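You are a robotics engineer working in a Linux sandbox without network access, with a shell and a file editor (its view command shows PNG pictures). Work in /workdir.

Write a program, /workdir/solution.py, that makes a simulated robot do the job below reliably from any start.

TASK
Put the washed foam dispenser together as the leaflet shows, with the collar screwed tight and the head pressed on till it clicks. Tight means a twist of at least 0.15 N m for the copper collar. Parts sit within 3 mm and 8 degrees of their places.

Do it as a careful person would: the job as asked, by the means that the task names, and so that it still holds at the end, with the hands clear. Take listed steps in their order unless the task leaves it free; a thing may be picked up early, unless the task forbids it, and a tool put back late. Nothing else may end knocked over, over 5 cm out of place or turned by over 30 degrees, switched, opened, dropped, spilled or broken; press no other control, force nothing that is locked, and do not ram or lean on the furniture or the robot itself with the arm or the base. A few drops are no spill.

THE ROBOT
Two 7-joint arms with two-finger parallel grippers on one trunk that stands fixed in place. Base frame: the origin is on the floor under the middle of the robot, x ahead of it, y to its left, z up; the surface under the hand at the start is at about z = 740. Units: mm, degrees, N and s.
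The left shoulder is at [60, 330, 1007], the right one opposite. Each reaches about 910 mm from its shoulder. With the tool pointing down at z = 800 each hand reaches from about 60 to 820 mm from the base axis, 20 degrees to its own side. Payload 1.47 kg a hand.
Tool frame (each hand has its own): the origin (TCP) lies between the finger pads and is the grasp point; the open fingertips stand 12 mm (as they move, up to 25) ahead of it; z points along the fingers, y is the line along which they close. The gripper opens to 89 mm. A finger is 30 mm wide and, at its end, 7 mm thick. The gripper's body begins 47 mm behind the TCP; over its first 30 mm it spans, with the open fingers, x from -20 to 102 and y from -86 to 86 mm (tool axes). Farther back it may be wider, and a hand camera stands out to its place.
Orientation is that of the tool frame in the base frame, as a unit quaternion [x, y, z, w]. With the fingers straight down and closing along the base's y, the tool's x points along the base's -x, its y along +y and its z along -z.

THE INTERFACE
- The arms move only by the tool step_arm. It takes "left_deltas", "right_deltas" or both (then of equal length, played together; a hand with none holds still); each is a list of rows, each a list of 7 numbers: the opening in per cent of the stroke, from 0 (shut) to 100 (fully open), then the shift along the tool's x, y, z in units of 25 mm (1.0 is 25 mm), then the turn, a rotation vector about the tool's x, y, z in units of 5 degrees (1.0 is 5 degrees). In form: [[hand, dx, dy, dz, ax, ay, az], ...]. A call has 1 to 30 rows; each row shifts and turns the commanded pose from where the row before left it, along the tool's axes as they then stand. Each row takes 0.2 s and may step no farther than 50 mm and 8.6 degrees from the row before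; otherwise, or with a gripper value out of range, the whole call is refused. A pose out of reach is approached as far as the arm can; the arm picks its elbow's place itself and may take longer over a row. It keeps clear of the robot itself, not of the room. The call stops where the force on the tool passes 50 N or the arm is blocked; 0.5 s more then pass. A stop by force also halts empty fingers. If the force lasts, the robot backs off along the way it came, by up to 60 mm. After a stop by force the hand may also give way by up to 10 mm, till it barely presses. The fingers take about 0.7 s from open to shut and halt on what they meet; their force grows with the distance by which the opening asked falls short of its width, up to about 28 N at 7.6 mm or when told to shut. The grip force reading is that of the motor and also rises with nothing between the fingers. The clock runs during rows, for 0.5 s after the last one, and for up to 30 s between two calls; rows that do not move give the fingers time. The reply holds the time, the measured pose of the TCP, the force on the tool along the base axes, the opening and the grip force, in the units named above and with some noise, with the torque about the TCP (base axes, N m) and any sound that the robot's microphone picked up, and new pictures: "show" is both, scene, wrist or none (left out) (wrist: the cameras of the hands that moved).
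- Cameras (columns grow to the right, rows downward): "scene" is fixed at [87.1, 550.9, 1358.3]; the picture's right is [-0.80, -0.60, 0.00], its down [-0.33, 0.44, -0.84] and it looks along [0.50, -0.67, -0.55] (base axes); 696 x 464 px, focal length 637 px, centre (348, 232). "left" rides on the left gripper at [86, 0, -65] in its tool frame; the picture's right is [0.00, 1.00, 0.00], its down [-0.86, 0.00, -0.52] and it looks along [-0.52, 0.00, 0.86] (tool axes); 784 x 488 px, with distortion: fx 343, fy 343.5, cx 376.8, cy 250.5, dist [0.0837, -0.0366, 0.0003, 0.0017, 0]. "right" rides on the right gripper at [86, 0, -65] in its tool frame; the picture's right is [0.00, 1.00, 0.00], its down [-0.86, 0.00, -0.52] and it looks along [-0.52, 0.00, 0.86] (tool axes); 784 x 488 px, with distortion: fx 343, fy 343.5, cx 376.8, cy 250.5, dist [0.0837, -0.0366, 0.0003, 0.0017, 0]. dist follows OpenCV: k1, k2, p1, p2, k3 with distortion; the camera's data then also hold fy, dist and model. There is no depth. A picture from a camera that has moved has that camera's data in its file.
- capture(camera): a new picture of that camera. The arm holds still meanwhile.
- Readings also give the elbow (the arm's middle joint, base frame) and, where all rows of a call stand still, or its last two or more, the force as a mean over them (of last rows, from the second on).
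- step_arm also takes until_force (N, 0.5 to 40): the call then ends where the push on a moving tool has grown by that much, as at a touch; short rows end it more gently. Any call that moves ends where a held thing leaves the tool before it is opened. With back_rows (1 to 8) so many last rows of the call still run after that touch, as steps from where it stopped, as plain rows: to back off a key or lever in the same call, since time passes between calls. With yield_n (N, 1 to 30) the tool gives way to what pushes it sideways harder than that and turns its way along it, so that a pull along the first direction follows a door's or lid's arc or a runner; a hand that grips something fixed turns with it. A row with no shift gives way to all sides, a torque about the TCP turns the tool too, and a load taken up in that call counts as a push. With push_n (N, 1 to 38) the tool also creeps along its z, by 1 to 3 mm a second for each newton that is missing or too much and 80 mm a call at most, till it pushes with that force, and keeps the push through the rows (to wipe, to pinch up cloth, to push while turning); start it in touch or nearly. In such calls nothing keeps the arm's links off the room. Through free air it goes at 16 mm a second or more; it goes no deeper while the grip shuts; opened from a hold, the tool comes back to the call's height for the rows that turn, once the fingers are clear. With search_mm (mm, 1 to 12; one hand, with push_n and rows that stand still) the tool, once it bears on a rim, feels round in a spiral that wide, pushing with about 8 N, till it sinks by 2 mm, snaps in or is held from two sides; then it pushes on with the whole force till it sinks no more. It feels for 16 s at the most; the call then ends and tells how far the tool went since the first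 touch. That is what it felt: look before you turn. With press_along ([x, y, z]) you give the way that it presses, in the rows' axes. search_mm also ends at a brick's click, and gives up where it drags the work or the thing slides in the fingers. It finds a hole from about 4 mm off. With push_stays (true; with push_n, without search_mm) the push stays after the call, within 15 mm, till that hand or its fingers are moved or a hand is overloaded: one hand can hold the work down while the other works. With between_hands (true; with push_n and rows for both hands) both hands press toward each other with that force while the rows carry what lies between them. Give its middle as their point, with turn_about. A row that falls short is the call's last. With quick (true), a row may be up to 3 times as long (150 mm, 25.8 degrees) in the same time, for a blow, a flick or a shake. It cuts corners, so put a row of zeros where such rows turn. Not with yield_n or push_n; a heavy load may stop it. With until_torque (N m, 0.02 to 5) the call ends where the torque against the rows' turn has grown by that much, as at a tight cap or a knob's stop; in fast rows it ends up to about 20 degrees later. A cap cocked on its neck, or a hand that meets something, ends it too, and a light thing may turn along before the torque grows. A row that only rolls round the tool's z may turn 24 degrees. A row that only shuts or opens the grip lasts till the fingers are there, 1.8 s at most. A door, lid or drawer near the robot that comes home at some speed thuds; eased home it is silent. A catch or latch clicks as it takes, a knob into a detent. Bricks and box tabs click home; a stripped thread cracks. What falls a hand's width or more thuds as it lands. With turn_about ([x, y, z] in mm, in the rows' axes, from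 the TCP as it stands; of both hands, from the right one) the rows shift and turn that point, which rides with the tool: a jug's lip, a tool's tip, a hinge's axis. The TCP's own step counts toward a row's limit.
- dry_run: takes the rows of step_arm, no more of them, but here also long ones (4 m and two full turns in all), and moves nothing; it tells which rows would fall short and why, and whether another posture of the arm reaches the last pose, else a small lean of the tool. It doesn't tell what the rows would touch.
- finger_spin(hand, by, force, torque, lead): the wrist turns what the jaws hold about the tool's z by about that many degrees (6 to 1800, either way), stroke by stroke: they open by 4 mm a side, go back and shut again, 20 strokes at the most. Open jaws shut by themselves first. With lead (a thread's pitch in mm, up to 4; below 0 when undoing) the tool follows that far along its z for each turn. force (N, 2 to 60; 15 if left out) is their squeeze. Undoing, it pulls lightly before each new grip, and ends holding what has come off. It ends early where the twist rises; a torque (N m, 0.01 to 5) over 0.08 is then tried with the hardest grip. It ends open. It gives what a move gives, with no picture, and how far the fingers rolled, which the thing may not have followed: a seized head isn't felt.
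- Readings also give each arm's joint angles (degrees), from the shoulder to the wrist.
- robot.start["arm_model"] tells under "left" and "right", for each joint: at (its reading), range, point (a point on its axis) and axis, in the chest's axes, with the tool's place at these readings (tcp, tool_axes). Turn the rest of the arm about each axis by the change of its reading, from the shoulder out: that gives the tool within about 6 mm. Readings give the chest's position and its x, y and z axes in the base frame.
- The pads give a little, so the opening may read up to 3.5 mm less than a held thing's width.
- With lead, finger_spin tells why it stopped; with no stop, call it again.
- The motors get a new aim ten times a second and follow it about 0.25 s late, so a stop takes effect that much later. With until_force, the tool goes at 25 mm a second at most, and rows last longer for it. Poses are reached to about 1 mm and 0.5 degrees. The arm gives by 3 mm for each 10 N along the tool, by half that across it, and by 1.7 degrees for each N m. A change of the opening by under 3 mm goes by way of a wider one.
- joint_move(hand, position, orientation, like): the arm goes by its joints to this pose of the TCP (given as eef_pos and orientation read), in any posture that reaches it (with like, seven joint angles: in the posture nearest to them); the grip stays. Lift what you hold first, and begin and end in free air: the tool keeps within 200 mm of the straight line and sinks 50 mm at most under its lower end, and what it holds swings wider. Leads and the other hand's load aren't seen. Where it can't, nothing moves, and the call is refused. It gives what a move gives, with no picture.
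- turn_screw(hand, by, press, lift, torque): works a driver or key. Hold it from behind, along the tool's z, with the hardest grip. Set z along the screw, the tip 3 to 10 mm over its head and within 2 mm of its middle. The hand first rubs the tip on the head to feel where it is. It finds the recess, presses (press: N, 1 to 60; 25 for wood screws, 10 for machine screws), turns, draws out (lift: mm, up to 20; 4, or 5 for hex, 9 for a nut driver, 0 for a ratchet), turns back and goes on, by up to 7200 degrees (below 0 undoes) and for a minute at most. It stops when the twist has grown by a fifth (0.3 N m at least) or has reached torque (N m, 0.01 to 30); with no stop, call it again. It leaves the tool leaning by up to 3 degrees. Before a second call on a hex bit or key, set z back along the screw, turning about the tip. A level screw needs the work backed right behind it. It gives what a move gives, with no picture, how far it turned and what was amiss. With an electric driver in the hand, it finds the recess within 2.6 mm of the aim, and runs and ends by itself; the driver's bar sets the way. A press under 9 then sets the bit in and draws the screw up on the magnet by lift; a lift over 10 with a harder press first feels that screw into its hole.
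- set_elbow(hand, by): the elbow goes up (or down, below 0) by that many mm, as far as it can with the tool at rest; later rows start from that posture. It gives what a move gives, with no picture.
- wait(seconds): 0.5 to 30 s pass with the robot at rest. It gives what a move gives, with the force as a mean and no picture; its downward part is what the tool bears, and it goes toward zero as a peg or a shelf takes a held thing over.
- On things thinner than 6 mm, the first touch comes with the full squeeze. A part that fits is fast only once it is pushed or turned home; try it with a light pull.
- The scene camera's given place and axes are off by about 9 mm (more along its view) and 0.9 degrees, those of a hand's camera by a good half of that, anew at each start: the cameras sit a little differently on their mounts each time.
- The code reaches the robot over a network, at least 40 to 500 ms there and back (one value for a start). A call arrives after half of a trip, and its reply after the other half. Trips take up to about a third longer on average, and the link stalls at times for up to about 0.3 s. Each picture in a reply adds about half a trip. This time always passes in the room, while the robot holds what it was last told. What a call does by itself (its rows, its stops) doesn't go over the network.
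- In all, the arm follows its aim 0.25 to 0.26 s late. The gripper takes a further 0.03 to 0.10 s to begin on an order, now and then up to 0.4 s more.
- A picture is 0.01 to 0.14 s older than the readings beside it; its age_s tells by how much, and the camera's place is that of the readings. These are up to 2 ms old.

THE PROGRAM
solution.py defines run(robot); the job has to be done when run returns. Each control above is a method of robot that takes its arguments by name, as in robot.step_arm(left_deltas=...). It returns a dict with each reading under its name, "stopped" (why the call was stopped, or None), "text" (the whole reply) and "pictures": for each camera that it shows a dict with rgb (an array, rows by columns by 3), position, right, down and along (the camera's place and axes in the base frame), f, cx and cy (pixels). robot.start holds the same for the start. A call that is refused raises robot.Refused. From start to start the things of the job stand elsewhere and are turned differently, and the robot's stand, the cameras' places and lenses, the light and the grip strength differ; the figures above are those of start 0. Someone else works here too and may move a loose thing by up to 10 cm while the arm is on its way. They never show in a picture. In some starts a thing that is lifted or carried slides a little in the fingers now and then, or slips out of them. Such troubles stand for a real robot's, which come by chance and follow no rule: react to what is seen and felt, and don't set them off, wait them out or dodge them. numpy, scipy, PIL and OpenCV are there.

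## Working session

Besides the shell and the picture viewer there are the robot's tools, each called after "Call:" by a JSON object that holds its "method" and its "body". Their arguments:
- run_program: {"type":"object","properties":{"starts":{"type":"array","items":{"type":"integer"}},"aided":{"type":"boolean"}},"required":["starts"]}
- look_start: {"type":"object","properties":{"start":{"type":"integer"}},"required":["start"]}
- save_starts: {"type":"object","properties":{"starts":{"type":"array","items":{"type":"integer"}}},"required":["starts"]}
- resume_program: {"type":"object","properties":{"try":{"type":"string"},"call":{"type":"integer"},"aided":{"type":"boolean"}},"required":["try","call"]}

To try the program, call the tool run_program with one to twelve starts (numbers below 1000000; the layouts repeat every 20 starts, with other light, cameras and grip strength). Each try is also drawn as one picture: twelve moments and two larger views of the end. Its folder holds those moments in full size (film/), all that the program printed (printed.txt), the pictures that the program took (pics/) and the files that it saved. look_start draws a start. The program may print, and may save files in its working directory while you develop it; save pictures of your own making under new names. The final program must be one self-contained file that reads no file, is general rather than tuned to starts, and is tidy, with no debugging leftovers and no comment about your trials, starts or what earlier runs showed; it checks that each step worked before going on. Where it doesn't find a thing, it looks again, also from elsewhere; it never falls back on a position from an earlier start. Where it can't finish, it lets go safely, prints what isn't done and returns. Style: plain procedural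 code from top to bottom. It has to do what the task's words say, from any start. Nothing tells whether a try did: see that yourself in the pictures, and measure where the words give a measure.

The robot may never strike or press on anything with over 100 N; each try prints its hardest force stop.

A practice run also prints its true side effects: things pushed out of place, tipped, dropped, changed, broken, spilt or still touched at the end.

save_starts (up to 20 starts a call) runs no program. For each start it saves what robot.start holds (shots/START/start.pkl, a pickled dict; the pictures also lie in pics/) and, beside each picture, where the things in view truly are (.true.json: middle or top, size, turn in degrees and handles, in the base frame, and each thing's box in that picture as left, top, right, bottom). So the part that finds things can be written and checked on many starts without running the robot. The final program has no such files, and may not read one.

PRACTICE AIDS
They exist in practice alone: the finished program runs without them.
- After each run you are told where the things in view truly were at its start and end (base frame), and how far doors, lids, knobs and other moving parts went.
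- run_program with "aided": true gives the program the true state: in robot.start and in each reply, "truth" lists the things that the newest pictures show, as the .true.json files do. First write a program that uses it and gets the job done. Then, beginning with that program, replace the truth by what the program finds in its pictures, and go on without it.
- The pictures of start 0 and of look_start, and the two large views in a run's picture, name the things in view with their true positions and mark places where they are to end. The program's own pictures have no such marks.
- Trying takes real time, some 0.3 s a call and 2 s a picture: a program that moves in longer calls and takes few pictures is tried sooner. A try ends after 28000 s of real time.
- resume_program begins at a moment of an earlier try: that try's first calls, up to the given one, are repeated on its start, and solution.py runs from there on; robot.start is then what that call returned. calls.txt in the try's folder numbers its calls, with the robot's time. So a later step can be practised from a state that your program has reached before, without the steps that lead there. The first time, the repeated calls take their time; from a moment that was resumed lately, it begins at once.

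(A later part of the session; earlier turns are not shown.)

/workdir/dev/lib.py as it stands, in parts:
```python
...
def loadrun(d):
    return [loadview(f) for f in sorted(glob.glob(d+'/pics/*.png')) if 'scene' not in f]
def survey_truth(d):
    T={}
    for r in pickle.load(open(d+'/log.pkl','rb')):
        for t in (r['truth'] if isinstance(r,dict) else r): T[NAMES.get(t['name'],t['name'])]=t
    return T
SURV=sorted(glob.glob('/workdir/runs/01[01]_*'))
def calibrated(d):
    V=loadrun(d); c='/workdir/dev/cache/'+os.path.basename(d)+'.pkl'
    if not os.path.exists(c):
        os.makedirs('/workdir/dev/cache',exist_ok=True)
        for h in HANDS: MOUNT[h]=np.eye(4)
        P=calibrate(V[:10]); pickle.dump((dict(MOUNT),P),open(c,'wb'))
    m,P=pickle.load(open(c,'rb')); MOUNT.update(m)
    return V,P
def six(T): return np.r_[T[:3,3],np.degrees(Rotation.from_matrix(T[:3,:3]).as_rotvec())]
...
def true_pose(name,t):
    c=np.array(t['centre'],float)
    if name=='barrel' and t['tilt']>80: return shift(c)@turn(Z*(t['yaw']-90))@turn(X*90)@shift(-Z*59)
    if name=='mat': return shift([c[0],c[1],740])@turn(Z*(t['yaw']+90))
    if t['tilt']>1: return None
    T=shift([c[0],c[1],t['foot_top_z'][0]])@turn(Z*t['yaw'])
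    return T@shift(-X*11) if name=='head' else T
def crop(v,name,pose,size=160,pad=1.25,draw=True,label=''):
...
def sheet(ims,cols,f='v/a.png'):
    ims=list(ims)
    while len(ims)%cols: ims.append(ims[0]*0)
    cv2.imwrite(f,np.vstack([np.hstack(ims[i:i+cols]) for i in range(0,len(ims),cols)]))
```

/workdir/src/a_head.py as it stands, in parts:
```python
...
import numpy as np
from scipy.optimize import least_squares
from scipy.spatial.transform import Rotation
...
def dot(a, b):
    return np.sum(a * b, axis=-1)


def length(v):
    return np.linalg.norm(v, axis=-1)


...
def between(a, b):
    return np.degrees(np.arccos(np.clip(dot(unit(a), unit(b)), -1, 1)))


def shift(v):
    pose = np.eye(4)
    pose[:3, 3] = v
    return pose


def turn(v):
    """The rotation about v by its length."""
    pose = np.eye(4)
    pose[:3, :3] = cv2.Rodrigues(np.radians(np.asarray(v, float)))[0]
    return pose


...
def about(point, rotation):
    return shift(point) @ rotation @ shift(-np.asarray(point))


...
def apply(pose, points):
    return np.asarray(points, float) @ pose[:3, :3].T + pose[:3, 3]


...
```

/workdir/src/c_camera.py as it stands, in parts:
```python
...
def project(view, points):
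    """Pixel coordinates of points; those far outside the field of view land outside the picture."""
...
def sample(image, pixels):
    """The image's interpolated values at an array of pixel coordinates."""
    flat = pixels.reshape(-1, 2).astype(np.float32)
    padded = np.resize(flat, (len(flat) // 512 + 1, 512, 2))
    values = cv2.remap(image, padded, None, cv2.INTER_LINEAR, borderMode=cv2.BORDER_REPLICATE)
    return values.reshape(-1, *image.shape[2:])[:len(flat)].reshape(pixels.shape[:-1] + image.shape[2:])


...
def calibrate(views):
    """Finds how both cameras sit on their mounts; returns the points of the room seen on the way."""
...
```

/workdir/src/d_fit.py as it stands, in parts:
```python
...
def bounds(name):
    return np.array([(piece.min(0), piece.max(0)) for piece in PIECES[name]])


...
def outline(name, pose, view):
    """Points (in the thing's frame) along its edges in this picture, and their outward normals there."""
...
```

```bash
cd /workdir && cat dev/base0.py dev/kin.py; sed -n '/^def run/,$p' solution.py; ls runs | tail -60
```

```text
import numpy as np, cv2, pickle, json
from scipy.spatial.transform import Rotation as Rot
S = {}
def note(r):
    S['r'] = r
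    return r
def pose(h):
    r = S['r']
    return np.array(r[h+'_eef_pos'], float), Rot.from_quat(r[h+'_orientation']).as_matrix()
def rz(a): return Rot.from_euler('z', a, degrees=True).as_matrix()
def ry(a): return Rot.from_euler('y', a, degrees=True).as_matrix()
def rx(a): return Rot.from_euler('x', a, degrees=True).as_matrix()
DOWN = np.diag([-1., 1, -1])
def rows_to(p0, R0, p1, R1, g, step=45, turn=8):
    rv = Rot.from_matrix(R0.T @ R1).as_rotvec()
    n = int(max(1, np.ceil(np.linalg.norm(p1-p0)/step), np.ceil(np.degrees(np.linalg.norm(rv))/turn)))
    rows = []
    for i in range(n):
        R = R0 @ Rot.from_rotvec(rv*i/n).as_matrix()
        rows.append([g] + list(R.T @ (p1-p0)/n/25) + list(np.degrees(rv)/n/5))
    return [[float(v) for v in r] for r in rows]
G = {'left': 100, 'right': 100}
def move(robot, h, p, R=None, g=None, step=45, turn=8, still=0, **kw):
    p0, R0 = pose(h)
    if R is None: R = R0
    if g is not None: G[h] = g
    rows = rows_to(p0, R0, np.array(p, float), R, G[h], step, turn) + [[G[h],0,0,0,0,0,0]]*still
    while rows:
        k = dict(kw)
        if len(rows) > 30: k.pop('show', None)
        r = note(robot.step_arm(**{h+'_deltas': rows[:30]}, **k))
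        rows = rows[30:]
        if r['stopped']: break
    p1, R1 = pose(h)
    print('move', h, np.round(p,1), 'err', np.round(p1-p, 2), np.round(np.degrees(Rot.from_matrix(R1@R.T).as_rotvec()), 2), 'F', r[h+'_ft_force'], 'w', r[h+'_gripper_width'], r[h+'_grip_force'], 't', r['time_s'], r['stopped'], r[h+'_joint angles'])
    return r
CAM = np.array([86., 0, -65]); ALONG = np.array([-.5185, 0, .8551])
def view_pose(target, R, dist):
    return np.array(target) - R @ (CAM + ALONG*dist)
def truth(r):
    t = r['truth']
    if isinstance(t, dict): t = t.get('things', t)
    return {x['name']: x for x in t}
SH = {'left': np.array([60., 330, 1007]), 'right': np.array([60., -330, 1007])}
def wrap(a): return (a+180) % 360 - 180
def ori(yaw, pitch=0):
    """camera side toward azimuth yaw; pitch>0: fingers lean toward the camera side (camera on top)"""
    return rz(yaw) @ ry(-pitch) @ np.diag([1., -1, -1])
def split(R):
    z = R[:, 2]
    ax = np.cross([0, 0, -1.], z); s = np.linalg.norm(ax)
    sw = ax/s*np.arctan2(s, -z[2]) if s > 1e-9 else np.zeros(3)
    x = Rot.from_rotvec(-sw).apply(R[:, 0])
    return sw, np.degrees(np.arctan2(x[1], x[0]))
def azim(h, p): return np.degrees(np.arctan2(p[1]-SH[h][1], p[0]-SH[h][0]))
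def tip(w): return np.sqrt(55**2-(35.5-(89-w)/2)**2)-30
def go(robot, h, p, R, g=None, still=0, **kw):
    p0, R0 = pose(h); p = np.array(p, float)
    if g is not None: G[h] = g
    s0, t0 = split(R0); s1, t1 = split(R)
    j7 = S['r'][h+'_joint angles'][6]*(1 if h == 'left' else -1)
    t0 = azim(h, p0) + j7 + wrap(t0-azim(h, p0)-j7); t1 = azim(h, p)+wrap(t1-azim(h, p))
    n = int(max(1, np.ceil(np.linalg.norm(p-p0)/40), np.ceil(np.hypot(t1-t0, np.degrees(np.linalg.norm(s1-s0)))/7)))
    rows = []; pa, Ra = p0, R0
    for i in range(1, n+1):
        f = i/n
        pb, Rb = p0+(p-p0)*f, Rot.from_rotvec(s0+(s1-s0)*f).as_matrix() @ ori(t0+(t1-t0)*f)
        rows.append([float(v) for v in [G[h], *(Ra.T@(pb-pa)/25), *(np.degrees(Rot.from_matrix(Ra.T@Rb).as_rotvec())/5)]])
        pa, Ra = pb, Rb
    rows += [[G[h],0,0,0,0,0,0]]*still
    while rows:
        k = dict(kw)
        if len(rows) > 30: k.pop('show', None)
        r = note(robot.step_arm(**{h+'_deltas': rows[:30]}, **k)); rows = rows[30:]
        if r['stopped']: break
    p1, R1 = pose(h)
    print('go  ', h, np.round(p,1), 'err', np.round(p1-p, 2), np.round(np.degrees(Rot.from_matrix(R1@R.T).as_rotvec()), 2), 'F', r[h+'_ft_force'], 'w', r[h+'_gripper_width'], r[h+'_grip_force'], 't', r['time_s'], r['stopped'], r[h+'_joint angles'])
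    return r
def grip(robot, h, w, **kw):
    G[h] = float(np.clip(w/0.887, 0, 100))
    r = note(robot.step_arm(**{h+'_deltas': [[G[h],0,0,0,0,0,0]]*2}, **kw))
    print('grip', h, w, '->', r[h+'_gripper_width'], r[h+'_grip_force'], r[h+'_eef_pos'], r.get(h+'_mean force'), r['time_s'], r['stopped'], extra(r))
    return r
def extra(r):
    return [l for l in r['text'].split('\n') if not l.startswith(('left_', 'right_', 'time_s', 'chest', 'left joints', 'right joints'))]
def tell(*names):
    T = truth(S['r'])
    for n, t in T.items():
        if any(k in n for k in names): print('   TRUE', n, t['centre'], t['yaw'], t['tilt'], t['foot_top_z'])
Z = np.array([0, 0, 1.])
C = {}
meas = pose
def go(robot, h, p, R, g=None, still=0, step=40, quiet=False, **kw):
    p0, R0 = C.get(h) or meas(h); p = np.array(p, float)
    if g is not None: G[h] = g
    s0, t0 = split(R0); s1, t1 = split(R)
    j7 = S['r'][h+'_joint angles'][6]*(1 if h == 'left' else -1)
    t0 = azim(h, p0) + j7 + wrap(t0-azim(h, p0)-j7); t1 = azim(h, p)+wrap(t1-azim(h, p))
    n = int(max(1, np.ceil(np.linalg.norm(p-p0)/step), np.ceil(np.hypot(t1-t0, np.degrees(np.linalg.norm(s1-s0)))/7)))
    rows = []; pa, Ra = p0, R0
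    for i in range(1, n+1):
        f = i/n
        pb, Rb = p0+(p-p0)*f, Rot.from_rotvec(s0+(s1-s0)*f).as_matrix() @ ori(t0+(t1-t0)*f)
        rows.append([float(v) for v in [G[h], *(Ra.T@(pb-pa)/25), *(np.degrees(Rot.from_matrix(Ra.T@Rb).as_rotvec())/5)]])
        pa, Ra = pb, Rb
    rows += [[G[h],0,0,0,0,0,0]]*still
    while rows:
        k = dict(kw)
        if len(rows) > 30: k.pop('show', None)
        r = note(robot.step_arm(**{h+'_deltas': rows[:30]}, **k)); rows = rows[30:]
        if r['stopped']: break
    p1, R1 = pose(h)
    C[h] = None if r['stopped'] or 'push_n' in kw else (p, R)
    if not quiet: print('go  ', h[0], np.round(p,1), 'err', np.round(p1-p, 1), np.round(np.degrees(Rot.from_matrix(R1@R.T).as_rotvec()), 1), 'F', r[h+'_ft_force'], 'w', r[h+'_gripper_width'], 't', r['time_s'], [e[:90] for e in extra(r)])
    return r
UPPER, UPPER_SET, FORE, FORE_SET, WRIST_SET, HAND = 293., 52.5, 342.5, 77.5, 76., 247.
LIMITS = np.array([[-175, -116, -175, -3, -175, -95, -175], [175, 118, 175, 181, 175, 178, 175]], float)
MIRROR = {'left': np.array([-1, 1, -1, 1, -1, 1, -1]), 'right': np.ones(7)}
def unit(v): return v/np.maximum(np.linalg.norm(v, axis=-1, keepdims=True), 1e-9)
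def dot(a, b): return np.sum(a*b, axis=-1)
def forward(h, joints):
    q = joints*MIRROR[h]
    R = rz(q[0]) @ ry(q[1]) @ rz(q[2])
    elbow = SH[h] + R @ [UPPER_SET, 0, UPPER]
    R = R @ ry(q[3])
    wrist = elbow + R @ [-FORE_SET, 0, FORE]
    R = R @ rz(q[4]) @ ry(q[5])
    return elbow, wrist, wrist + R @ [-WRIST_SET, 0, HAND], R @ rz(q[6]+180)
def postures(h, p, R):
    roll = np.tile(np.radians(np.arange(-174., 175)), 2)
    side = np.repeat([1., -1.], len(roll)//2)
    out = np.outer(np.cos(roll), R[:, 0]) - np.outer(np.sin(roll), R[:, 1])
    hinge = np.cross(out, R[:, 2])
    span = p - HAND*R[:, 2] - WRIST_SET*out - SH[h]
    d = np.linalg.norm(span, axis=1); e = span/d[:, None]
    a, b = np.hypot(UPPER, UPPER_SET), np.hypot(FORE, FORE_SET)
    with np.errstate(invalid='ignore', divide='ignore'):
        lift = np.arccos((a*a+d*d-b*b)/(2*a*d)) + np.arctan2(UPPER_SET, UPPER)
        dip = np.arccos((b*b+d*d-a*a)/(2*b*d)) + np.arctan2(FORE_SET, FORE)
        up = unit(Z - e*e[:, 2:]); across = np.cross(up, e)
        c, s = dot(hinge, up), dot(hinge, across)
        swivel = np.arctan2(s, c) + side*np.arccos(dot(hinge, e)/np.tan(dip)/np.hypot(c, s))
    n = up*np.cos(swivel)[:, None] + across*np.sin(swivel)[:, None]
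    upper = e*np.cos(lift)[:, None] + n*np.sin(lift)[:, None]
    fore = e*np.cos(dip)[:, None] - n*np.sin(dip)[:, None]
    knee = np.cross(n, e)
    pivot = unit(np.cross(Z, upper)); pivot *= np.sign(dot(pivot, knee))[:, None]
    def ang(u, v, ax): return np.arctan2(dot(np.cross(u, v), ax), dot(u, v))
    q = np.degrees(np.stack([np.arctan2(-pivot[:, 0], pivot[:, 1]), ang(Z, upper, pivot), ang(pivot, knee, upper), lift+dip, ang(knee, hinge, fore), ang(fore, R[:, 2], hinge), roll], 1))*MIRROR[h]
    return q, wrap(np.degrees(swivel)), d
def ik(h, p, R):
    q, sw, d = postures(h, p, R)
    room = np.minimum(q-LIMITS[0], LIMITS[1]-q).min(1)
    cost = (sw/25)**2 + (np.maximum(0, 30-room)/10)**2 + (np.maximum(0, d-610)/15)**2 + (q[:, 4]/150)**2 + (q[:, 2]/60)**2
    cost[~np.isfinite(cost) | (room < 5) | (d > 640)] = np.inf
    i = np.argmin(cost)
    return q[i], cost[i]
def jm(robot, h, p, R):
    p = np.array(p, float)
    q, c = ik(h, p, R); t = S['r']['time_s']; q0 = np.array(S['r'][h+'_joint angles'])
    try:
        r = note(robot.joint_move(hand=h, position=p.tolist(), orientation=Rot.from_matrix(R).as_quat().tolist(), like=q.tolist()))
    except robot.Refused as e:
        print('REFUSED', h, p, e); return
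    C[h] = (p, R)
    print('jm', h[0], p.round(), 'err', (pose(h)[0]-p).round(1), 'dq', np.abs(q-q0).max().round(), 'qerr', (r[h+'_joint angles']-q).round(), 'dt', round(r['time_s']-t, 1), extra(r))
def run(robot):
    note(robot.start)
    log = []
    for h, s in (('left', 1), ('right', -1)):
        jm(robot, h, [250, s*500, 1060], ori(s*130))
    for h, s in (('left', 1), ('right', -1)):
        for x, y, yaw, pitch in ((350, 250, 135, -5), (450, 230, 80, 5), (470, 150, 0, 20), (450, 30, -80, 10)):
            jm(robot, h, [x, s*y, 1040], ori(s*yaw, pitch))
            r = robot.capture(camera=h)
            log.append({k: v for k, v in r.items() if k != 'pictures'})
        jm(robot, h, [250, s*500, 1060], ori(s*40))
    log.append(S['r']['truth'])
    pickle.dump(log, open('log.pkl', 'wb'))
    print(' '*2000)
002_start0
003_start22
004_start22
005_start22
006_start22
007_start22
008_start22
009_start22
010_start4
010_start5
010_start6
010_start9
011_start15
011_start2
011_start20
011_start21
011_start23
011_start27
011_start28
011_start32
011_start33
011_start36
011_start37
011_start38
```

```bash
cd /workdir && cat dev/t.py dev/mont.py; ls runs/010_start4 runs/010_start4/pics; python3 - <<'E'
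exec(open('dev/lib.py').read())
for d in SURV[:4]:
    print(d)
    for k,t in survey_truth(d).items(): print('  ',k,t)
E
python3 dev/mont.py v/a.png 3 0.8 0 runs/010_start5/pics/*.png 2>&1 | tail -3
```

```text
exec(open('/workdir/dev/lib.py').read())
from collections import defaultdict
A=defaultdict(list);W=[]
for d in SURV:
    V,P=calibrated(d); T=survey_truth(d); WHERE.clear()
    for n in PIECES:
        p=true_pose(n,T[n])
        if p is not None: WHERE[n]=p
    for v in V:
        l=np.log(cv2.GaussianBlur(v['rgb'].astype(np.float32),None,.7)+8); f=np.dstack([l.mean(2),l[...,0]-l[...,1],l[...,1]-l[...,2]])
        wood=(f[...,1]>.12)&(f[...,2]>.2)
        if wood.mean()<.05: continue
        w=np.median(f[wood],0); W.append(w)
        g=f-w+[0,.33,.40]
        A['wood'].append(g[wood][::300])
        for n,p in WHERE.items():
            pts=np.concatenate([(lambda b:(b[0]+b[1])/2+(np.random.rand(30,3)-.5)*(b[1]-b[0])*[.5,.5,.8])(b) for b in bounds(n)]); pts=apply(p,pts)
            pts=pts[visible(v,pts,n)]
            if len(pts): A[n].append(sample(g.astype(np.float32),project(v,pts)))
print('wood ref',np.percentile(W,[2,25,50,75,98],axis=0).T.ravel())
for n,a in A.items():
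    a=np.concatenate(a); a=np.c_[a,np.degrees(np.arctan2(a[:,2],a[:,1])).round()]; print(n.ljust(7),*np.percentile(a,[3,20,50,80,97],axis=0).T)
V,P=calibrated(SURV[0]);T=survey_truth(SURV[0]);WHERE.clear()
sheet([crop(v,n,true_pose(n,T[n]),190) for v in (V[4],V[7],V[9]) for n in list(PIECES)[1:]],8)
import sys,cv2,numpy as np
# usage: mont.py out cols scale crop(x0,y0,x1,y1|-) files...
out,cols,sc,crop=sys.argv[1],int(sys.argv[2]),float(sys.argv[3]),sys.argv[4]
ims=[]
for f in sys.argv[5:]:
    im=cv2.imread(f)
    if crop!='-':
        x0,y0,x1,y1=map(int,crop.split(',')); im=im[y0:y1,x0:x1]
    im=cv2.resize(im,None,fx=sc,fy=sc,interpolation=cv2.INTER_CUBIC if sc>1 else cv2.INTER_AREA)
    cv2.putText(im,f.replace('runs/','').replace('pics/','').replace('.png','')[-28:],(3,12),0,0.4,(0,255,255),1)
    ims.append(im)
H=max(i.shape[0] for i in ims);W=max(i.shape[1] for i in ims)
ims=[cv2.copyMakeBorder(i,0,H-i.shape[0],0,W-i.shape[1],0) for i in ims]
while len(ims)%cols: ims.append(ims[0]*0)
cv2.imwrite(out,np.vstack([np.hstack(ims[i:i+cols]) for i in range(0,len(ims),cols)]))
runs/010_start4:
calls.txt
film
film.png
log.pkl
pics
printed.txt
solution.py

runs/010_start4/pics:
000_left.json
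000_left.png
000_right.json
000_right.png
000_scene.json
000_scene.png
006_left.json
006_left.png
008_left.json
008_left.png
011_left.json
011_left.png
014_left.json
014_left.png
018_right.json
018_right.png
020_right.json
020_right.png
023_right.json
023_right.png
025_right.json
025_right.png
/workdir/runs/010_start4
   bottle {'name': 'stoneware dispenser', 'centre': [576.0, 154.0, 802.0], 'size': [60.0, 60.0, 125.0], 'yaw': 80.0, 'tilt': 0, 'foot_top_z': [740.0, 865.0]}
   barrel {'name': 'pump barrel', 'centre': [545.0, -87.0, 764.0], 'size': [38.0, 38.0, 118.0], 'yaw': 91.0, 'tilt': 90, 'foot_top_z': [745.0, 784.0]}
   rod {'name': 'valve rod', 'centre': [464.0, -14.0, 778.0], 'size': [12.0, 12.0, 66.0], 'yaw': -89.0, 'tilt': 0, 'foot_top_z': [745.0, 811.0]}
   spring {'name': 'pump spring', 'centre': [635.0, -63.0, 758.0], 'size': [12.0, 12.0, 36.0], 'yaw': -45.0, 'tilt': 0, 'foot_top_z': [740.0, 776.0]}
   piston {'name': 'pump piston', 'centre': [379.0, -121.0, 763.0], 'size': [26.0, 26.0, 47.0], 'yaw': 157.0, 'tilt': 0, 'foot_top_z': [740.0, 787.0]}
   screen {'name': 'foam screen', 'centre': [388.0, 15.0, 751.0], 'size': [11.0, 11.0, 22.0], 'yaw': 105.0, 'tilt': 0, 'foot_top_z': [740.0, 762.0]}
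   collar {'name': 'copper collar', 'centre': [361.0, -214.0, 756.0], 'size': [47.0, 47.0, 33.0], 'yaw': -15.0, 'tilt': 0, 'foot_top_z': [740.0, 773.0]}
   head {'name': 'foamer head', 'centre': [456.0, -304.0, 757.0], 'size': [54.0, 32.0, 34.0], 'yaw': 41.0, 'tilt': 0, 'foot_top_z': [740.0, 774.0]}
   leaflet {'name': 'foam dispenser leaflet', 'centre': [757.0, 89.0, 873.0], 'size': [420.0, 193.0, 265.0], 'yaw': -90.0, 'tilt': 0, 'foot_top_z': [740.0, 1005.0]}
   mat {'name': 'small silicone mat', 'centre': [501.0, -119.0, 753.0], 'size': [260.0, 160.0, 26.0], 'yaw': -89.0, 'tilt': 0, 'foot_top_z': [740.0, 766.0]}
/workdir/runs/010_start5
   bottle {'name': 'stoneware dispenser', 'centre': [485.0, 259.0, 802.0], 'size': [60.0, 60.0, 125.0], 'yaw': 164.0, 'tilt': 0, 'foot_top_z': [740.0, 865.0]}
   barrel {'name': 'pump barrel', 'centre': [419.0, 13.0, 764.0], 'size': [38.0, 38.0, 118.0], 'yaw': 92.0, 'tilt': 90, 'foot_top_z': [745.0, 784.0]}
   rod {'name': 'valve rod', 'centre': [337.0, 85.0, 778.0], 'size': [12.0, 12.0, 66.0], 'yaw': -88.0, 'tilt': 0, 'foot_top_z': [745.0, 811.0]}
   spring {'name': 'pump spring', 'centre': [493.0, 98.0, 758.0], 'size': [12.0, 12.0, 36.0], 'yaw': -83.0, 'tilt': 0, 'foot_top_z': [740.0, 776.0]}
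   piston {'name': 'pump piston', 'centre': [520.0, -118.0, 763.0], 'size': [26.0, 26.0, 47.0], 'yaw': -105.0, 'tilt': 0, 'foot_top_z': [740.0, 787.0]}
   screen {'name': 'foam screen', 'centre': [435.0, 124.0, 745.0], 'size': [11.0, 11.0, 22.0], 'yaw': 13.0, 'tilt': 90, 'foot_top_z': [738.0, 753.0]}
   collar {'name': 'copper collar', 'centre': [406.0, -170.0, 759.0], 'size': [47.0, 47.0, 33.0], 'yaw': 104.0, 'tilt': 7, 'foot_top_z': [740.0, 779.0]}
   head {'name': 'foamer head', 'centre': [347.0, 191.0, 757.0], 'size': [54.0, 32.0, 34.0], 'yaw': 166.0, 'tilt': 0, 'foot_top_z': [740.0, 774.0]}
   leaflet {'name': 'foam dispenser leaflet', 'centre': [669.0, 248.0, 873.0], 'size': [420.0, 193.0, 265.0], 'yaw': -91.0, 'tilt': 0, 'foot_top_z': [740.0, 1005.0]}
   mat {'name': 'small silicone mat', 'centre': [375.0, -19.0, 753.0], 'size': [260.0, 160.0, 26.0], 'yaw': -88.0, 'tilt': 0, 'foot_top_z': [740.0, 766.0]}
/workdir/runs/010_start6
   bottle {'name': 'stoneware dispenser', 'centre': [414.0, 168.0, 802.0], 'size': [60.0, 60.0, 125.0], 'yaw': -83.0, 'tilt': 0, 'foot_top_z': [740.0, 865.0]}
   barrel {'name': 'pump barrel', 'centre': [493.0, -43.0, 764.0], 'size': [38.0, 38.0, 118.0], 'yaw': 97.0, 'tilt': 90, 'foot_top_z': [745.0, 784.0]}
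   rod {'name': 'valve rod', 'centre': [405.0, 21.0, 778.0], 'size': [12.0, 12.0, 66.0], 'yaw': -83.0, 'tilt': 0, 'foot_top_z': [745.0, 811.0]}
   spring {'name': 'pump spring', 'centre': [537.0, 161.0, 758.0], 'size': [12.0, 12.0, 36.0], 'yaw': 63.0, 'tilt': 0, 'foot_top_z': [740.0, 776.0]}
   piston {'name': 'pump piston', 'centre': [533.0, 46.0, 766.0], 'size': [26.0, 26.0, 47.0], 'yaw': 96.0, 'tilt': 14, 'foot_top_z': [740.0, 792.0]}
   screen {'name': 'foam screen', 'centre': [612.0, -173.0, 751.0], 'size': [11.0, 11.0, 22.0], 'yaw': 47.0, 'tilt': 0, 'foot_top_z': [740.0, 762.0]}
   collar {'name': 'copper collar', 'centre': [484.0, -165.0, 761.0], 'size': [47.0, 47.0, 33.0], 'yaw': -95.0, 'tilt': 0, 'foot_top_z': [745.0, 778.0]}
   head {'name': 'foamer head', 'centre': [375.0, 91.0, 757.0], 'size': [54.0, 32.0, 34.0], 'yaw': -177.0, 'tilt': 0, 'foot_top_z': [740.0, 774.0]}
   leaflet {'name': 'foam dispenser leaflet', 'centre': [749.0, 166.0, 873.0], 'size': [420.0, 193.0, 265.0], 'yaw': -103.0, 'tilt': 0, 'foot_top_z': [740.0, 1005.0]}
   mat {'name': 'small silicone mat', 'centre': [452.0, -79.0, 753.0], 'size': [260.0, 160.0, 26.0], 'yaw': -83.0, 'tilt': 0, 'foot_top_z': [740.0, 766.0]}
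/workdir/runs/010_start9
   bottle {'name': 'stoneware dispenser', 'centre': [508.0, 378.0, 802.0], 'size': [60.0, 60.0, 125.0], 'yaw': -30.0, 'tilt': 0, 'foot_top_z': [740.0, 865.0]}
   barrel {'name': 'pump barrel', 'centre': [535.0, 61.0, 764.0], 'size': [38.0, 38.0, 118.0], 'yaw': 90.0, 'tilt': 90, 'foot_top_z': [745.0, 784.0]}
   rod {'name': 'valve rod', 'centre': [455.0, 135.0, 778.0], 'size': [12.0, 12.0, 66.0], 'yaw': -90.0, 'tilt': 0, 'foot_top_z': [745.0, 811.0]}
   spring {'name': 'pump spring', 'centre': [411.0, 88.0, 763.0], 'size': [12.0, 12.0, 36.0], 'yaw': -56.0, 'tilt': 0, 'foot_top_z': [745.0, 781.0]}
   piston {'name': 'pump piston', 'centre': [601.0, 42.0, 763.0], 'size': [26.0, 26.0, 47.0], 'yaw': 64.0, 'tilt': 0, 'foot_top_z': [740.0, 787.0]}
   screen {'name': 'foam screen', 'centre': [538.0, -179.0, 751.0], 'size': [11.0, 11.0, 22.0], 'yaw': 90.0, 'tilt': 0, 'foot_top_z': [740.0, 762.0]}
   collar {'name': 'copper collar', 'centre': [395.0, 142.0, 760.0], 'size': [47.0, 47.0, 33.0], 'yaw': 3.0, 'tilt': 8, 'foot_top_z': [740.0, 779.0]}
   head {'name': 'foamer head', 'centre': [381.0, 11.0, 752.0], 'size': [54.0, 32.0, 34.0], 'yaw': 51.0, 'tilt': 79, 'foot_top_z': [726.0, 777.0]}
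   mat {'name': 'small silicone mat', 'centre': [490.0, 30.0, 753.0], 'size': [260.0, 160.0, 26.0], 'yaw': -90.0, 'tilt': 0, 'foot_top_z': [740.0, 766.0]}
   leaflet {'name': 'foam dispenser leaflet', 'centre': [747.0, 129.0, 873.0], 'size': [420.0, 193.0, 265.0], 'yaw': -86.0, 'tilt': 0, 'foot_top_z': [740.0, 1005.0]}
    x0,y0,x1,y1=map(int,crop.split(',')); im=im[y0:y1,x0:x1]
    ^^^^^^^^^^^
ValueError: not enough values to unpack (expected 4, got 1)
```

```bash
cd /workdir && sed -i 's/T=shift(\[c\[0\],c\[1\],t\[.foot_top_z.\]\[0\]\])@turn(Z\*t\[.yaw.\])/T=shift([c[0],c[1],t["foot_top_z"][0]])@turn(Z*(t["yaw"]+180))/' dev/lib.py && grep -n 'yaw"' dev/lib.py; python3 dev/mont.py v/a.png 3 0.8 - runs/010_start9/pics/*.png 2>&1 | tail -3
```

```text
37:    T=shift([c[0],c[1],t["foot_top_z"][0]])@turn(Z*(t["yaw"]+180))
```

View /workdir/v/a.png

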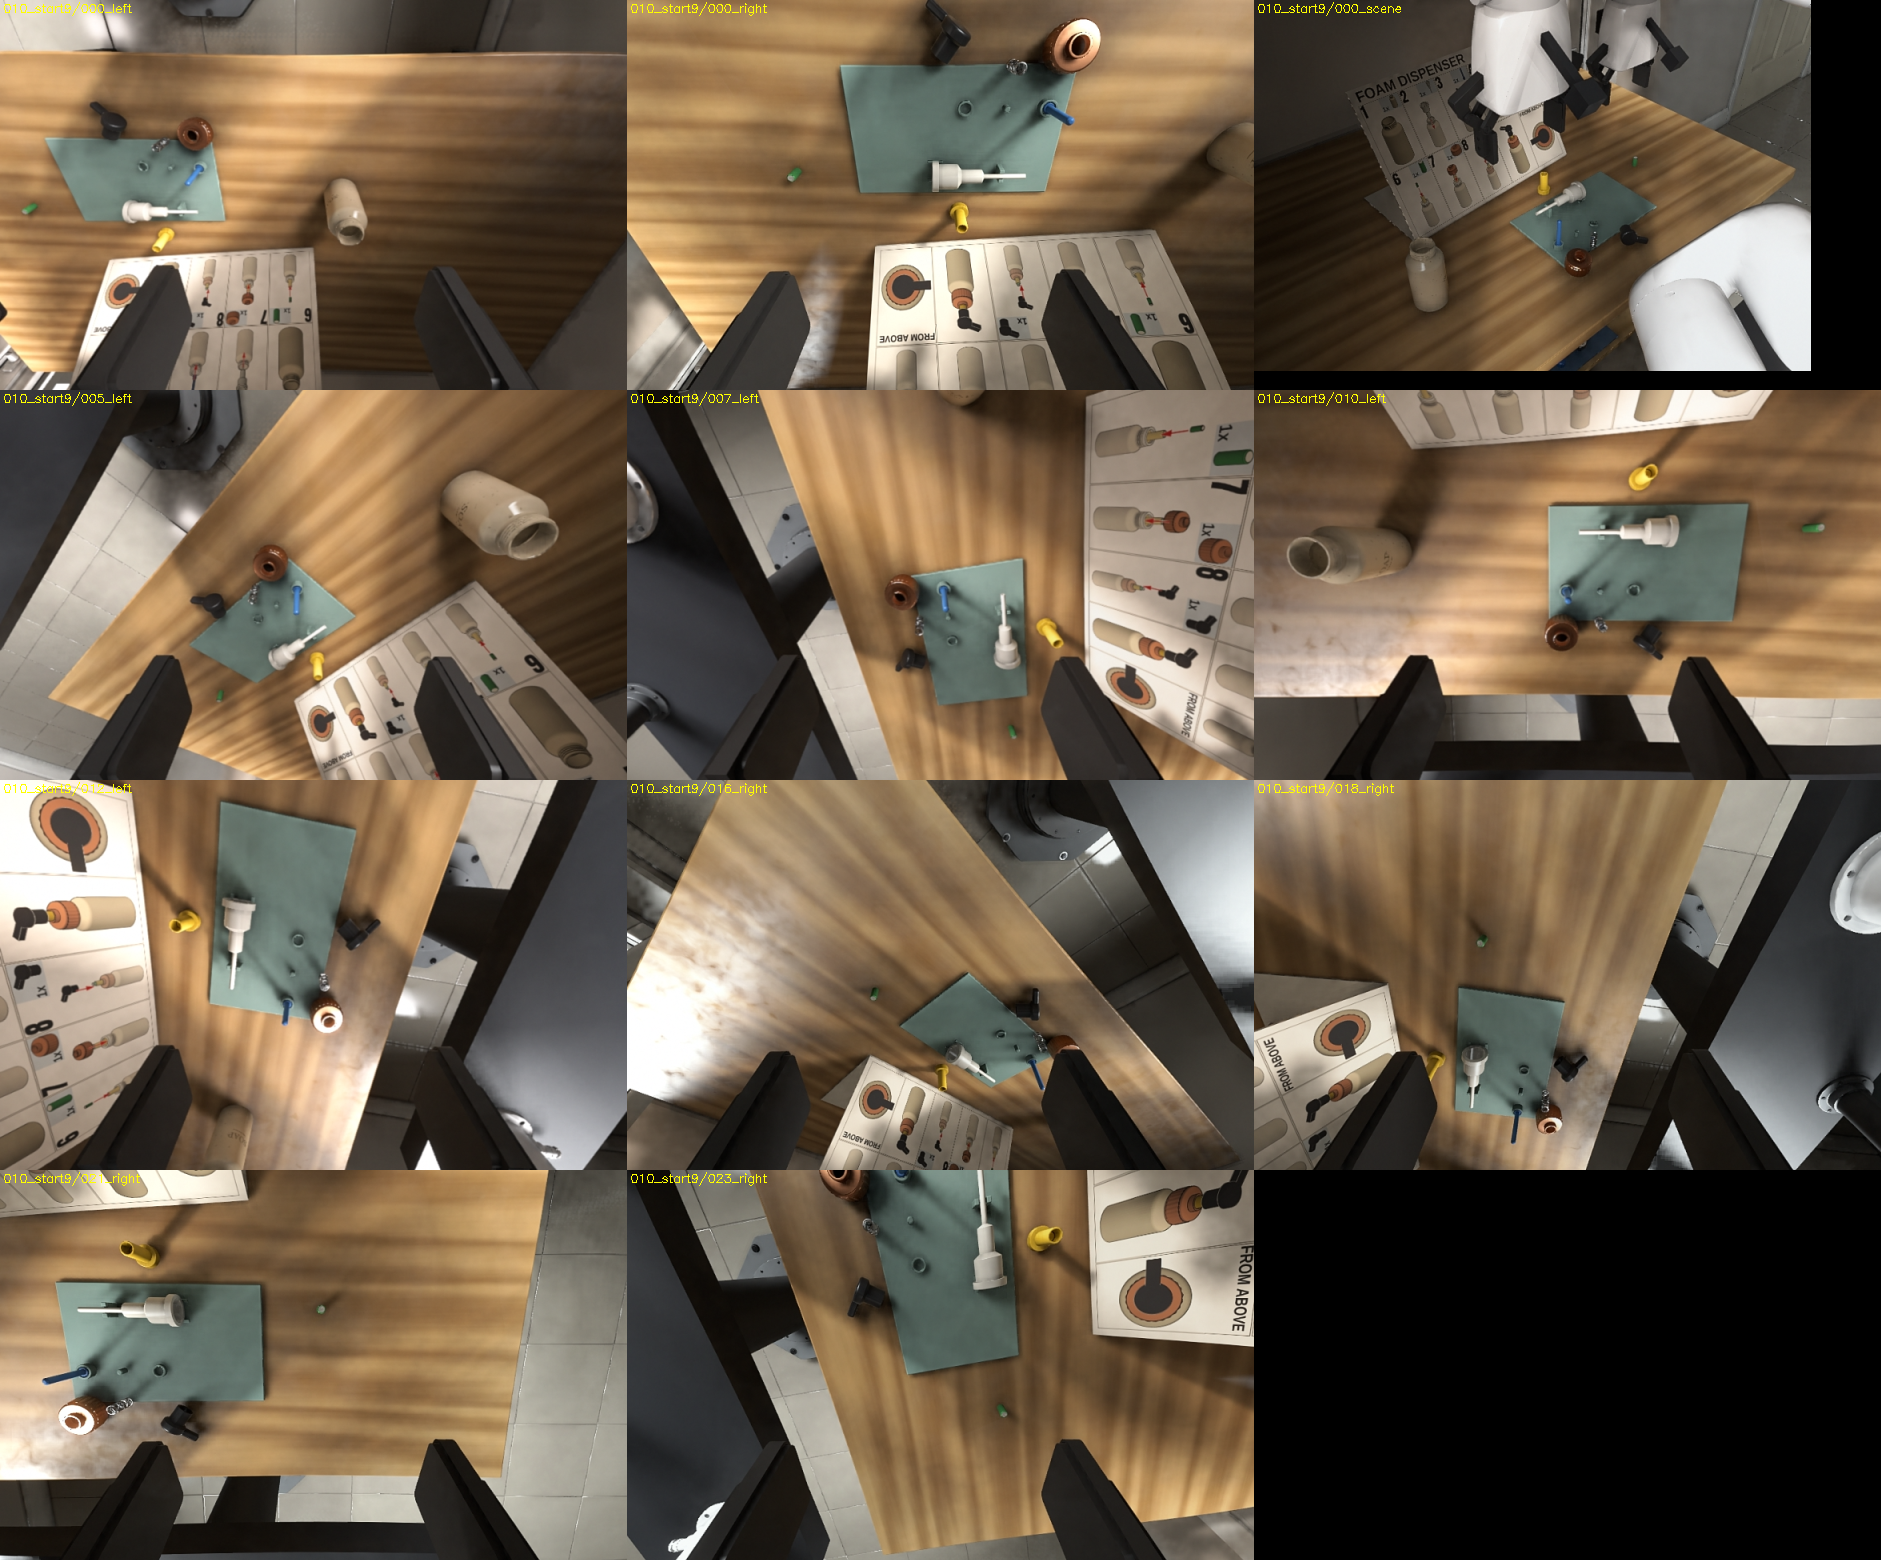

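```bash
cd /workdir && ls runs/00[1-9]*/pics | head -120 | tr '\n' ' ' | sed 's/[0-9]*_[a-z]*.json //g'; cat >> src/d_fit.py <<'E'
def edge_profiles(view, pixels, normals, steps):
    """How much of an edge there is at each step along each normal, from 0 to 1."""
    if "soft" not in view["maps"]:
        view["maps"]["soft"] = cv2.GaussianBlur(view["rgb"].astype(np.float32), None, 0.6)
    line = pixels[:, None] + normals[:, None] * steps[:, None]
    along = normals[:, None, ::-1] * (1, -1)
    colour = sum(sample(view["maps"]["soft"], line + side * along) for side in (-1.2, 0, 1.2)) / 3
    change = np.gradient(colour, steps[1] - steps[0], axis=1)
    level = ndimage.uniform_filter1d(colour, 13, axis=1) + 20
    change /= level
    strength = length(2.5 * change - 1.5 * change.mean(2, keepdims=True))
    return strength ** 2 / (ndimage.maximum_filter1d(strength, 9, axis=1) ** 2 + 0.05 ** 2)


def fit(name, pose, views, spread):
    """Moves a thing's pose till its edges lie on those of the pictures; returns it and the share that does.

    spread says how far off the pose may be along and about the thing's own axes.
    """
    middle = bounds(name).mean((0, 1)) * Z
    random = np.random.default_rng(1)
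    moved, support = np.zeros(6), 0
    for scale in (1, 0.4, 0.15):
        tables, levers = [], []
        for view in views:
            points, normals = outline(name, pose, view)
            if len(points) > 5:
                pixels = project(view, apply(pose, points))
                nudged = [points + axis * 0.1 for axis in np.eye(3)]
                nudged += [points + np.cross(axis, points - middle) * np.radians(0.1) for axis in np.eye(3)]
                levers.append(dot(project(view, apply(pose, nudged)) - pixels, normals) * 10)
                tables.append(edge_profiles(view, pixels, normals, STEPS))
        if not tables:
            return pose, 0
        table, lever = np.concatenate(tables), np.concatenate(levers, 1) * np.c_[list(spread)] / (STEPS[1] - STEPS[0])
        mean, scatter = np.zeros(6), np.eye(6) * scale
        for _ in range(8):
            tries = mean + random.standard_normal((300, 6)) @ scatter
            slide = tries @ lever
            blurred = ndimage.gaussian_filter1d(table, np.clip(0.2 * slide.std(0).mean(), 0.5, 4), axis=1)
            column = np.clip(np.rint(slide).astype(int) + len(STEPS) // 2, 0, len(STEPS) - 1)
            scores = blurred[np.arange(len(table)), column].mean(1)
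            best = tries[np.argsort(0.004 * dot(tries + moved, tries + moved) - scores)[:24]]
            mean, scatter = best.mean(0), np.linalg.cholesky(np.cov(best.T) * 1.3 + 1e-8 * np.eye(6)).T
        step, moved, support = mean * spread, moved + mean, scores.max()
        pose = pose @ shift(step[:3]) @ about(middle, turn(step[3:]))
    return pose, support


STEPS = np.arange(-30, 30.1, 0.5)
E
sed -i 's/^from scipy.optimize/from scipy import ndimage\nfrom scipy.optimize/' src/a_head.py
cat > dev/t.py <<'E'
exec(open('/workdir/dev/lib.py').read())
for d in SURV[int(sys.argv[1])::4]:
    V,P=calibrated(d); T=survey_truth(d); WHERE.clear()
    for n in PIECES:
        p=true_pose(n,T[n])
        if p is not None: WHERE[n]=p
    print(d)
    for n,p in list(WHERE.items()):
        t=time.time(); q,s=fit(n,p@shift([3,-3,1]),V,(4,4,3,4,4,5*(n in('head','mat'))))
        m=bounds(n).mean((0,1))*Z
        print('  ',n.ljust(7),(apply(q,m)-apply(p,m)).round(1),'tilt',between(q[:3,2],p[:3,2]).round(1),'s',round(s,2),'t',round(time.time()-t,1))
E
export OMP_NUM_THREADS=1 OPENBLAS_NUM_THREADS=1; python3 dev/t.py 0
```

```text
runs/002_start0/pics: 000_left.png 000_right.png 000_scene.png 002_right.png 003_right.png 005_right.png 006_right.png 008_right.png 009_right.png 011_right.png 012_right.png 014_right.png 015_right.png 017_right.png 018_right.png 020_right.png 021_right.png 024_right.png 025_right.png 027_right.png 028_right.png  runs/003_start22/pics: 000_left.png 000_right.png 000_scene.png 013_right.png 017_right.png 017_scene.png 023_right.png 023_scene.png 025_right.png 027_right.png 027_scene.png 028_right.png 029_right.png 030_right.png  runs/004_start22/pics: 000_left.png 000_right.png 000_scene.png  runs/005_start22/pics: 033_right.png 045_right.png 049_right.png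 051_right.png 063_right.png 064_right.png 067_right.png 081_left.png 082_left.png 085_left.png 096_left.png 097_left.png 099_left.png  runs/006_start22/pics: 112_left.png 114_left.png 118_right.png 118_scene.png /workdir/runs/010_start4
   mat     [ 0.1 -0.1 -0.2] tilt 0.6 s 0.77 t 0.2
   bottle  [-0.1 -1.   0.6] tilt 0.2 s 0.59 t 0.3
   barrel  [ 0.  -0.5  0.9] tilt 0.2 s 0.69 t 0.2
   rod     [ 0.5 -1.   1.5] tilt 0.9 s 0.68 t 0.1
   spring  [-0.4 -0.5  0.3] tilt 0.7 s 0.65 t 0.1
   piston  [-0.1 -0.5  0.9] tilt 0.6 s 0.58 t 0.2
   screen  [ 0.4 -0.7  0.7] tilt 0.9 s 0.75 t 0.1
   collar  [ 0.7  0.1 -0.2] tilt 0.9 s 0.53 t 0.3
   head    [ 0.2 -0.3  0.4] tilt 0.9 s 0.55 t 0.1
/workdir/runs/011_start15
   mat     [ 0.1  0.5 -0.9] tilt 0.3 s 0.76 t 0.2
   bottle  [ 0.4 -0.4  0.2] tilt 0.4 s 0.55 t 0.3
   barrel  [-0.2 -0.3  0.9] tilt 0.3 s 0.72 t 0.3
   rod     [ 0.1 -0.2  1.9] tilt 0.5 s 0.69 t 0.1
   spring  [ 0.1 -0.2 -0.2] tilt 2.3 s 0.59 t 0.1
   piston  [ 0.1 -0.3  0.7] tilt 0.4 s 0.61 t 0.2
   collar  [ 0.9  0.4 -1.1] tilt 6.3 s 0.51 t 0.2
   head    [-0.1 -0.4 -3.2] tilt 2.8 s 0.52 t 0.1
/workdir/runs/011_start23
   mat     [ 0.5  0.  -0.9] tilt 0.2 s 0.82 t 0.2
   bottle  [0.4 0.  0.5] tilt 0.3 s 0.6 t 0.4
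   barrel  [ 0.2 -0.1  0.7] tilt 0.2 s 0.71 t 0.2
   rod     [0.7 0.2 1.9] tilt 0.3 s 0.66 t 0.1
   spring  [ 1.  -0.1  0.2] tilt 1.0 s 0.71 t 0.1
   piston  [ 0.8 -0.4  0.4] tilt 0.1 s 0.64 t 0.2
   screen  [0.3 0.9 0.9] tilt 2.1 s 0.82 t 0.1
   head    [ 0.5  0.5 -3.1] tilt 2.6 s 0.61 t 0.1
/workdir/runs/011_start33
   mat     [ 0.1 -0.1  0.4] tilt 0.4 s 0.81 t 0.2
   bottle  [-0.3 -0.9  1.1] tilt 0.3 s 0.6 t 0.3
   barrel  [-0.  -0.2  1.9] tilt 0.3 s 0.72 t 0.2
   rod     [ 0.2 -0.8  2.7] tilt 0.6 s 0.73 t 0.1
   spring  [-0.1 -0.5  1.5] tilt 1.0 s 0.76 t 0.1
   piston  [-0.4 -0.4  0.8] tilt 0.7 s 0.63 t 0.1
   screen  [-0.3 -0.5  1.6] tilt 1.4 s 0.73 t 0.1
   head    [-0.5 -0.6 -1.5] tilt 0.6 s 0.56 t 0.1
```

```bash
cd /workdir && cat > dev/t.py <<'E'
exec(open('/workdir/dev/lib.py').read())
V=loadrun('runs/002_start0'); calibrate(V); print(six(MOUNT['right']))
pickle.dump((dict(MOUNT),None),open('dev/cache/002_start0.pkl','wb'))
T=survey_truth('runs/011_start20')
ims=[]
for n in PIECES:
    t=dict(T[n]); 
    if n=='collar': t['tilt']=0
    WHERE[n]=fit(n,true_pose(n,t),V,(3,3,3,4,4,5*(n in('head','mat'))))[0]
for n in ('head','spring','collar','piston','screen'):
    p=WHERE[n]
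    vs=sorted([v for v in V if len(outline(n,p,v)[0])>20],key=lambda v:-len(outline(n,p,v)[0]))[:3]
    ims+=[crop(v,n,p,300,draw=k) for v in vs for k in (0,1)]
sheet([(255*(i/255.)**.7).astype(np.uint8) for i in ims],6)
E
python3 dev/t.py
```

```text
[-5.08  2.68 -0.62 -0.16  0.02 -0.24]
```

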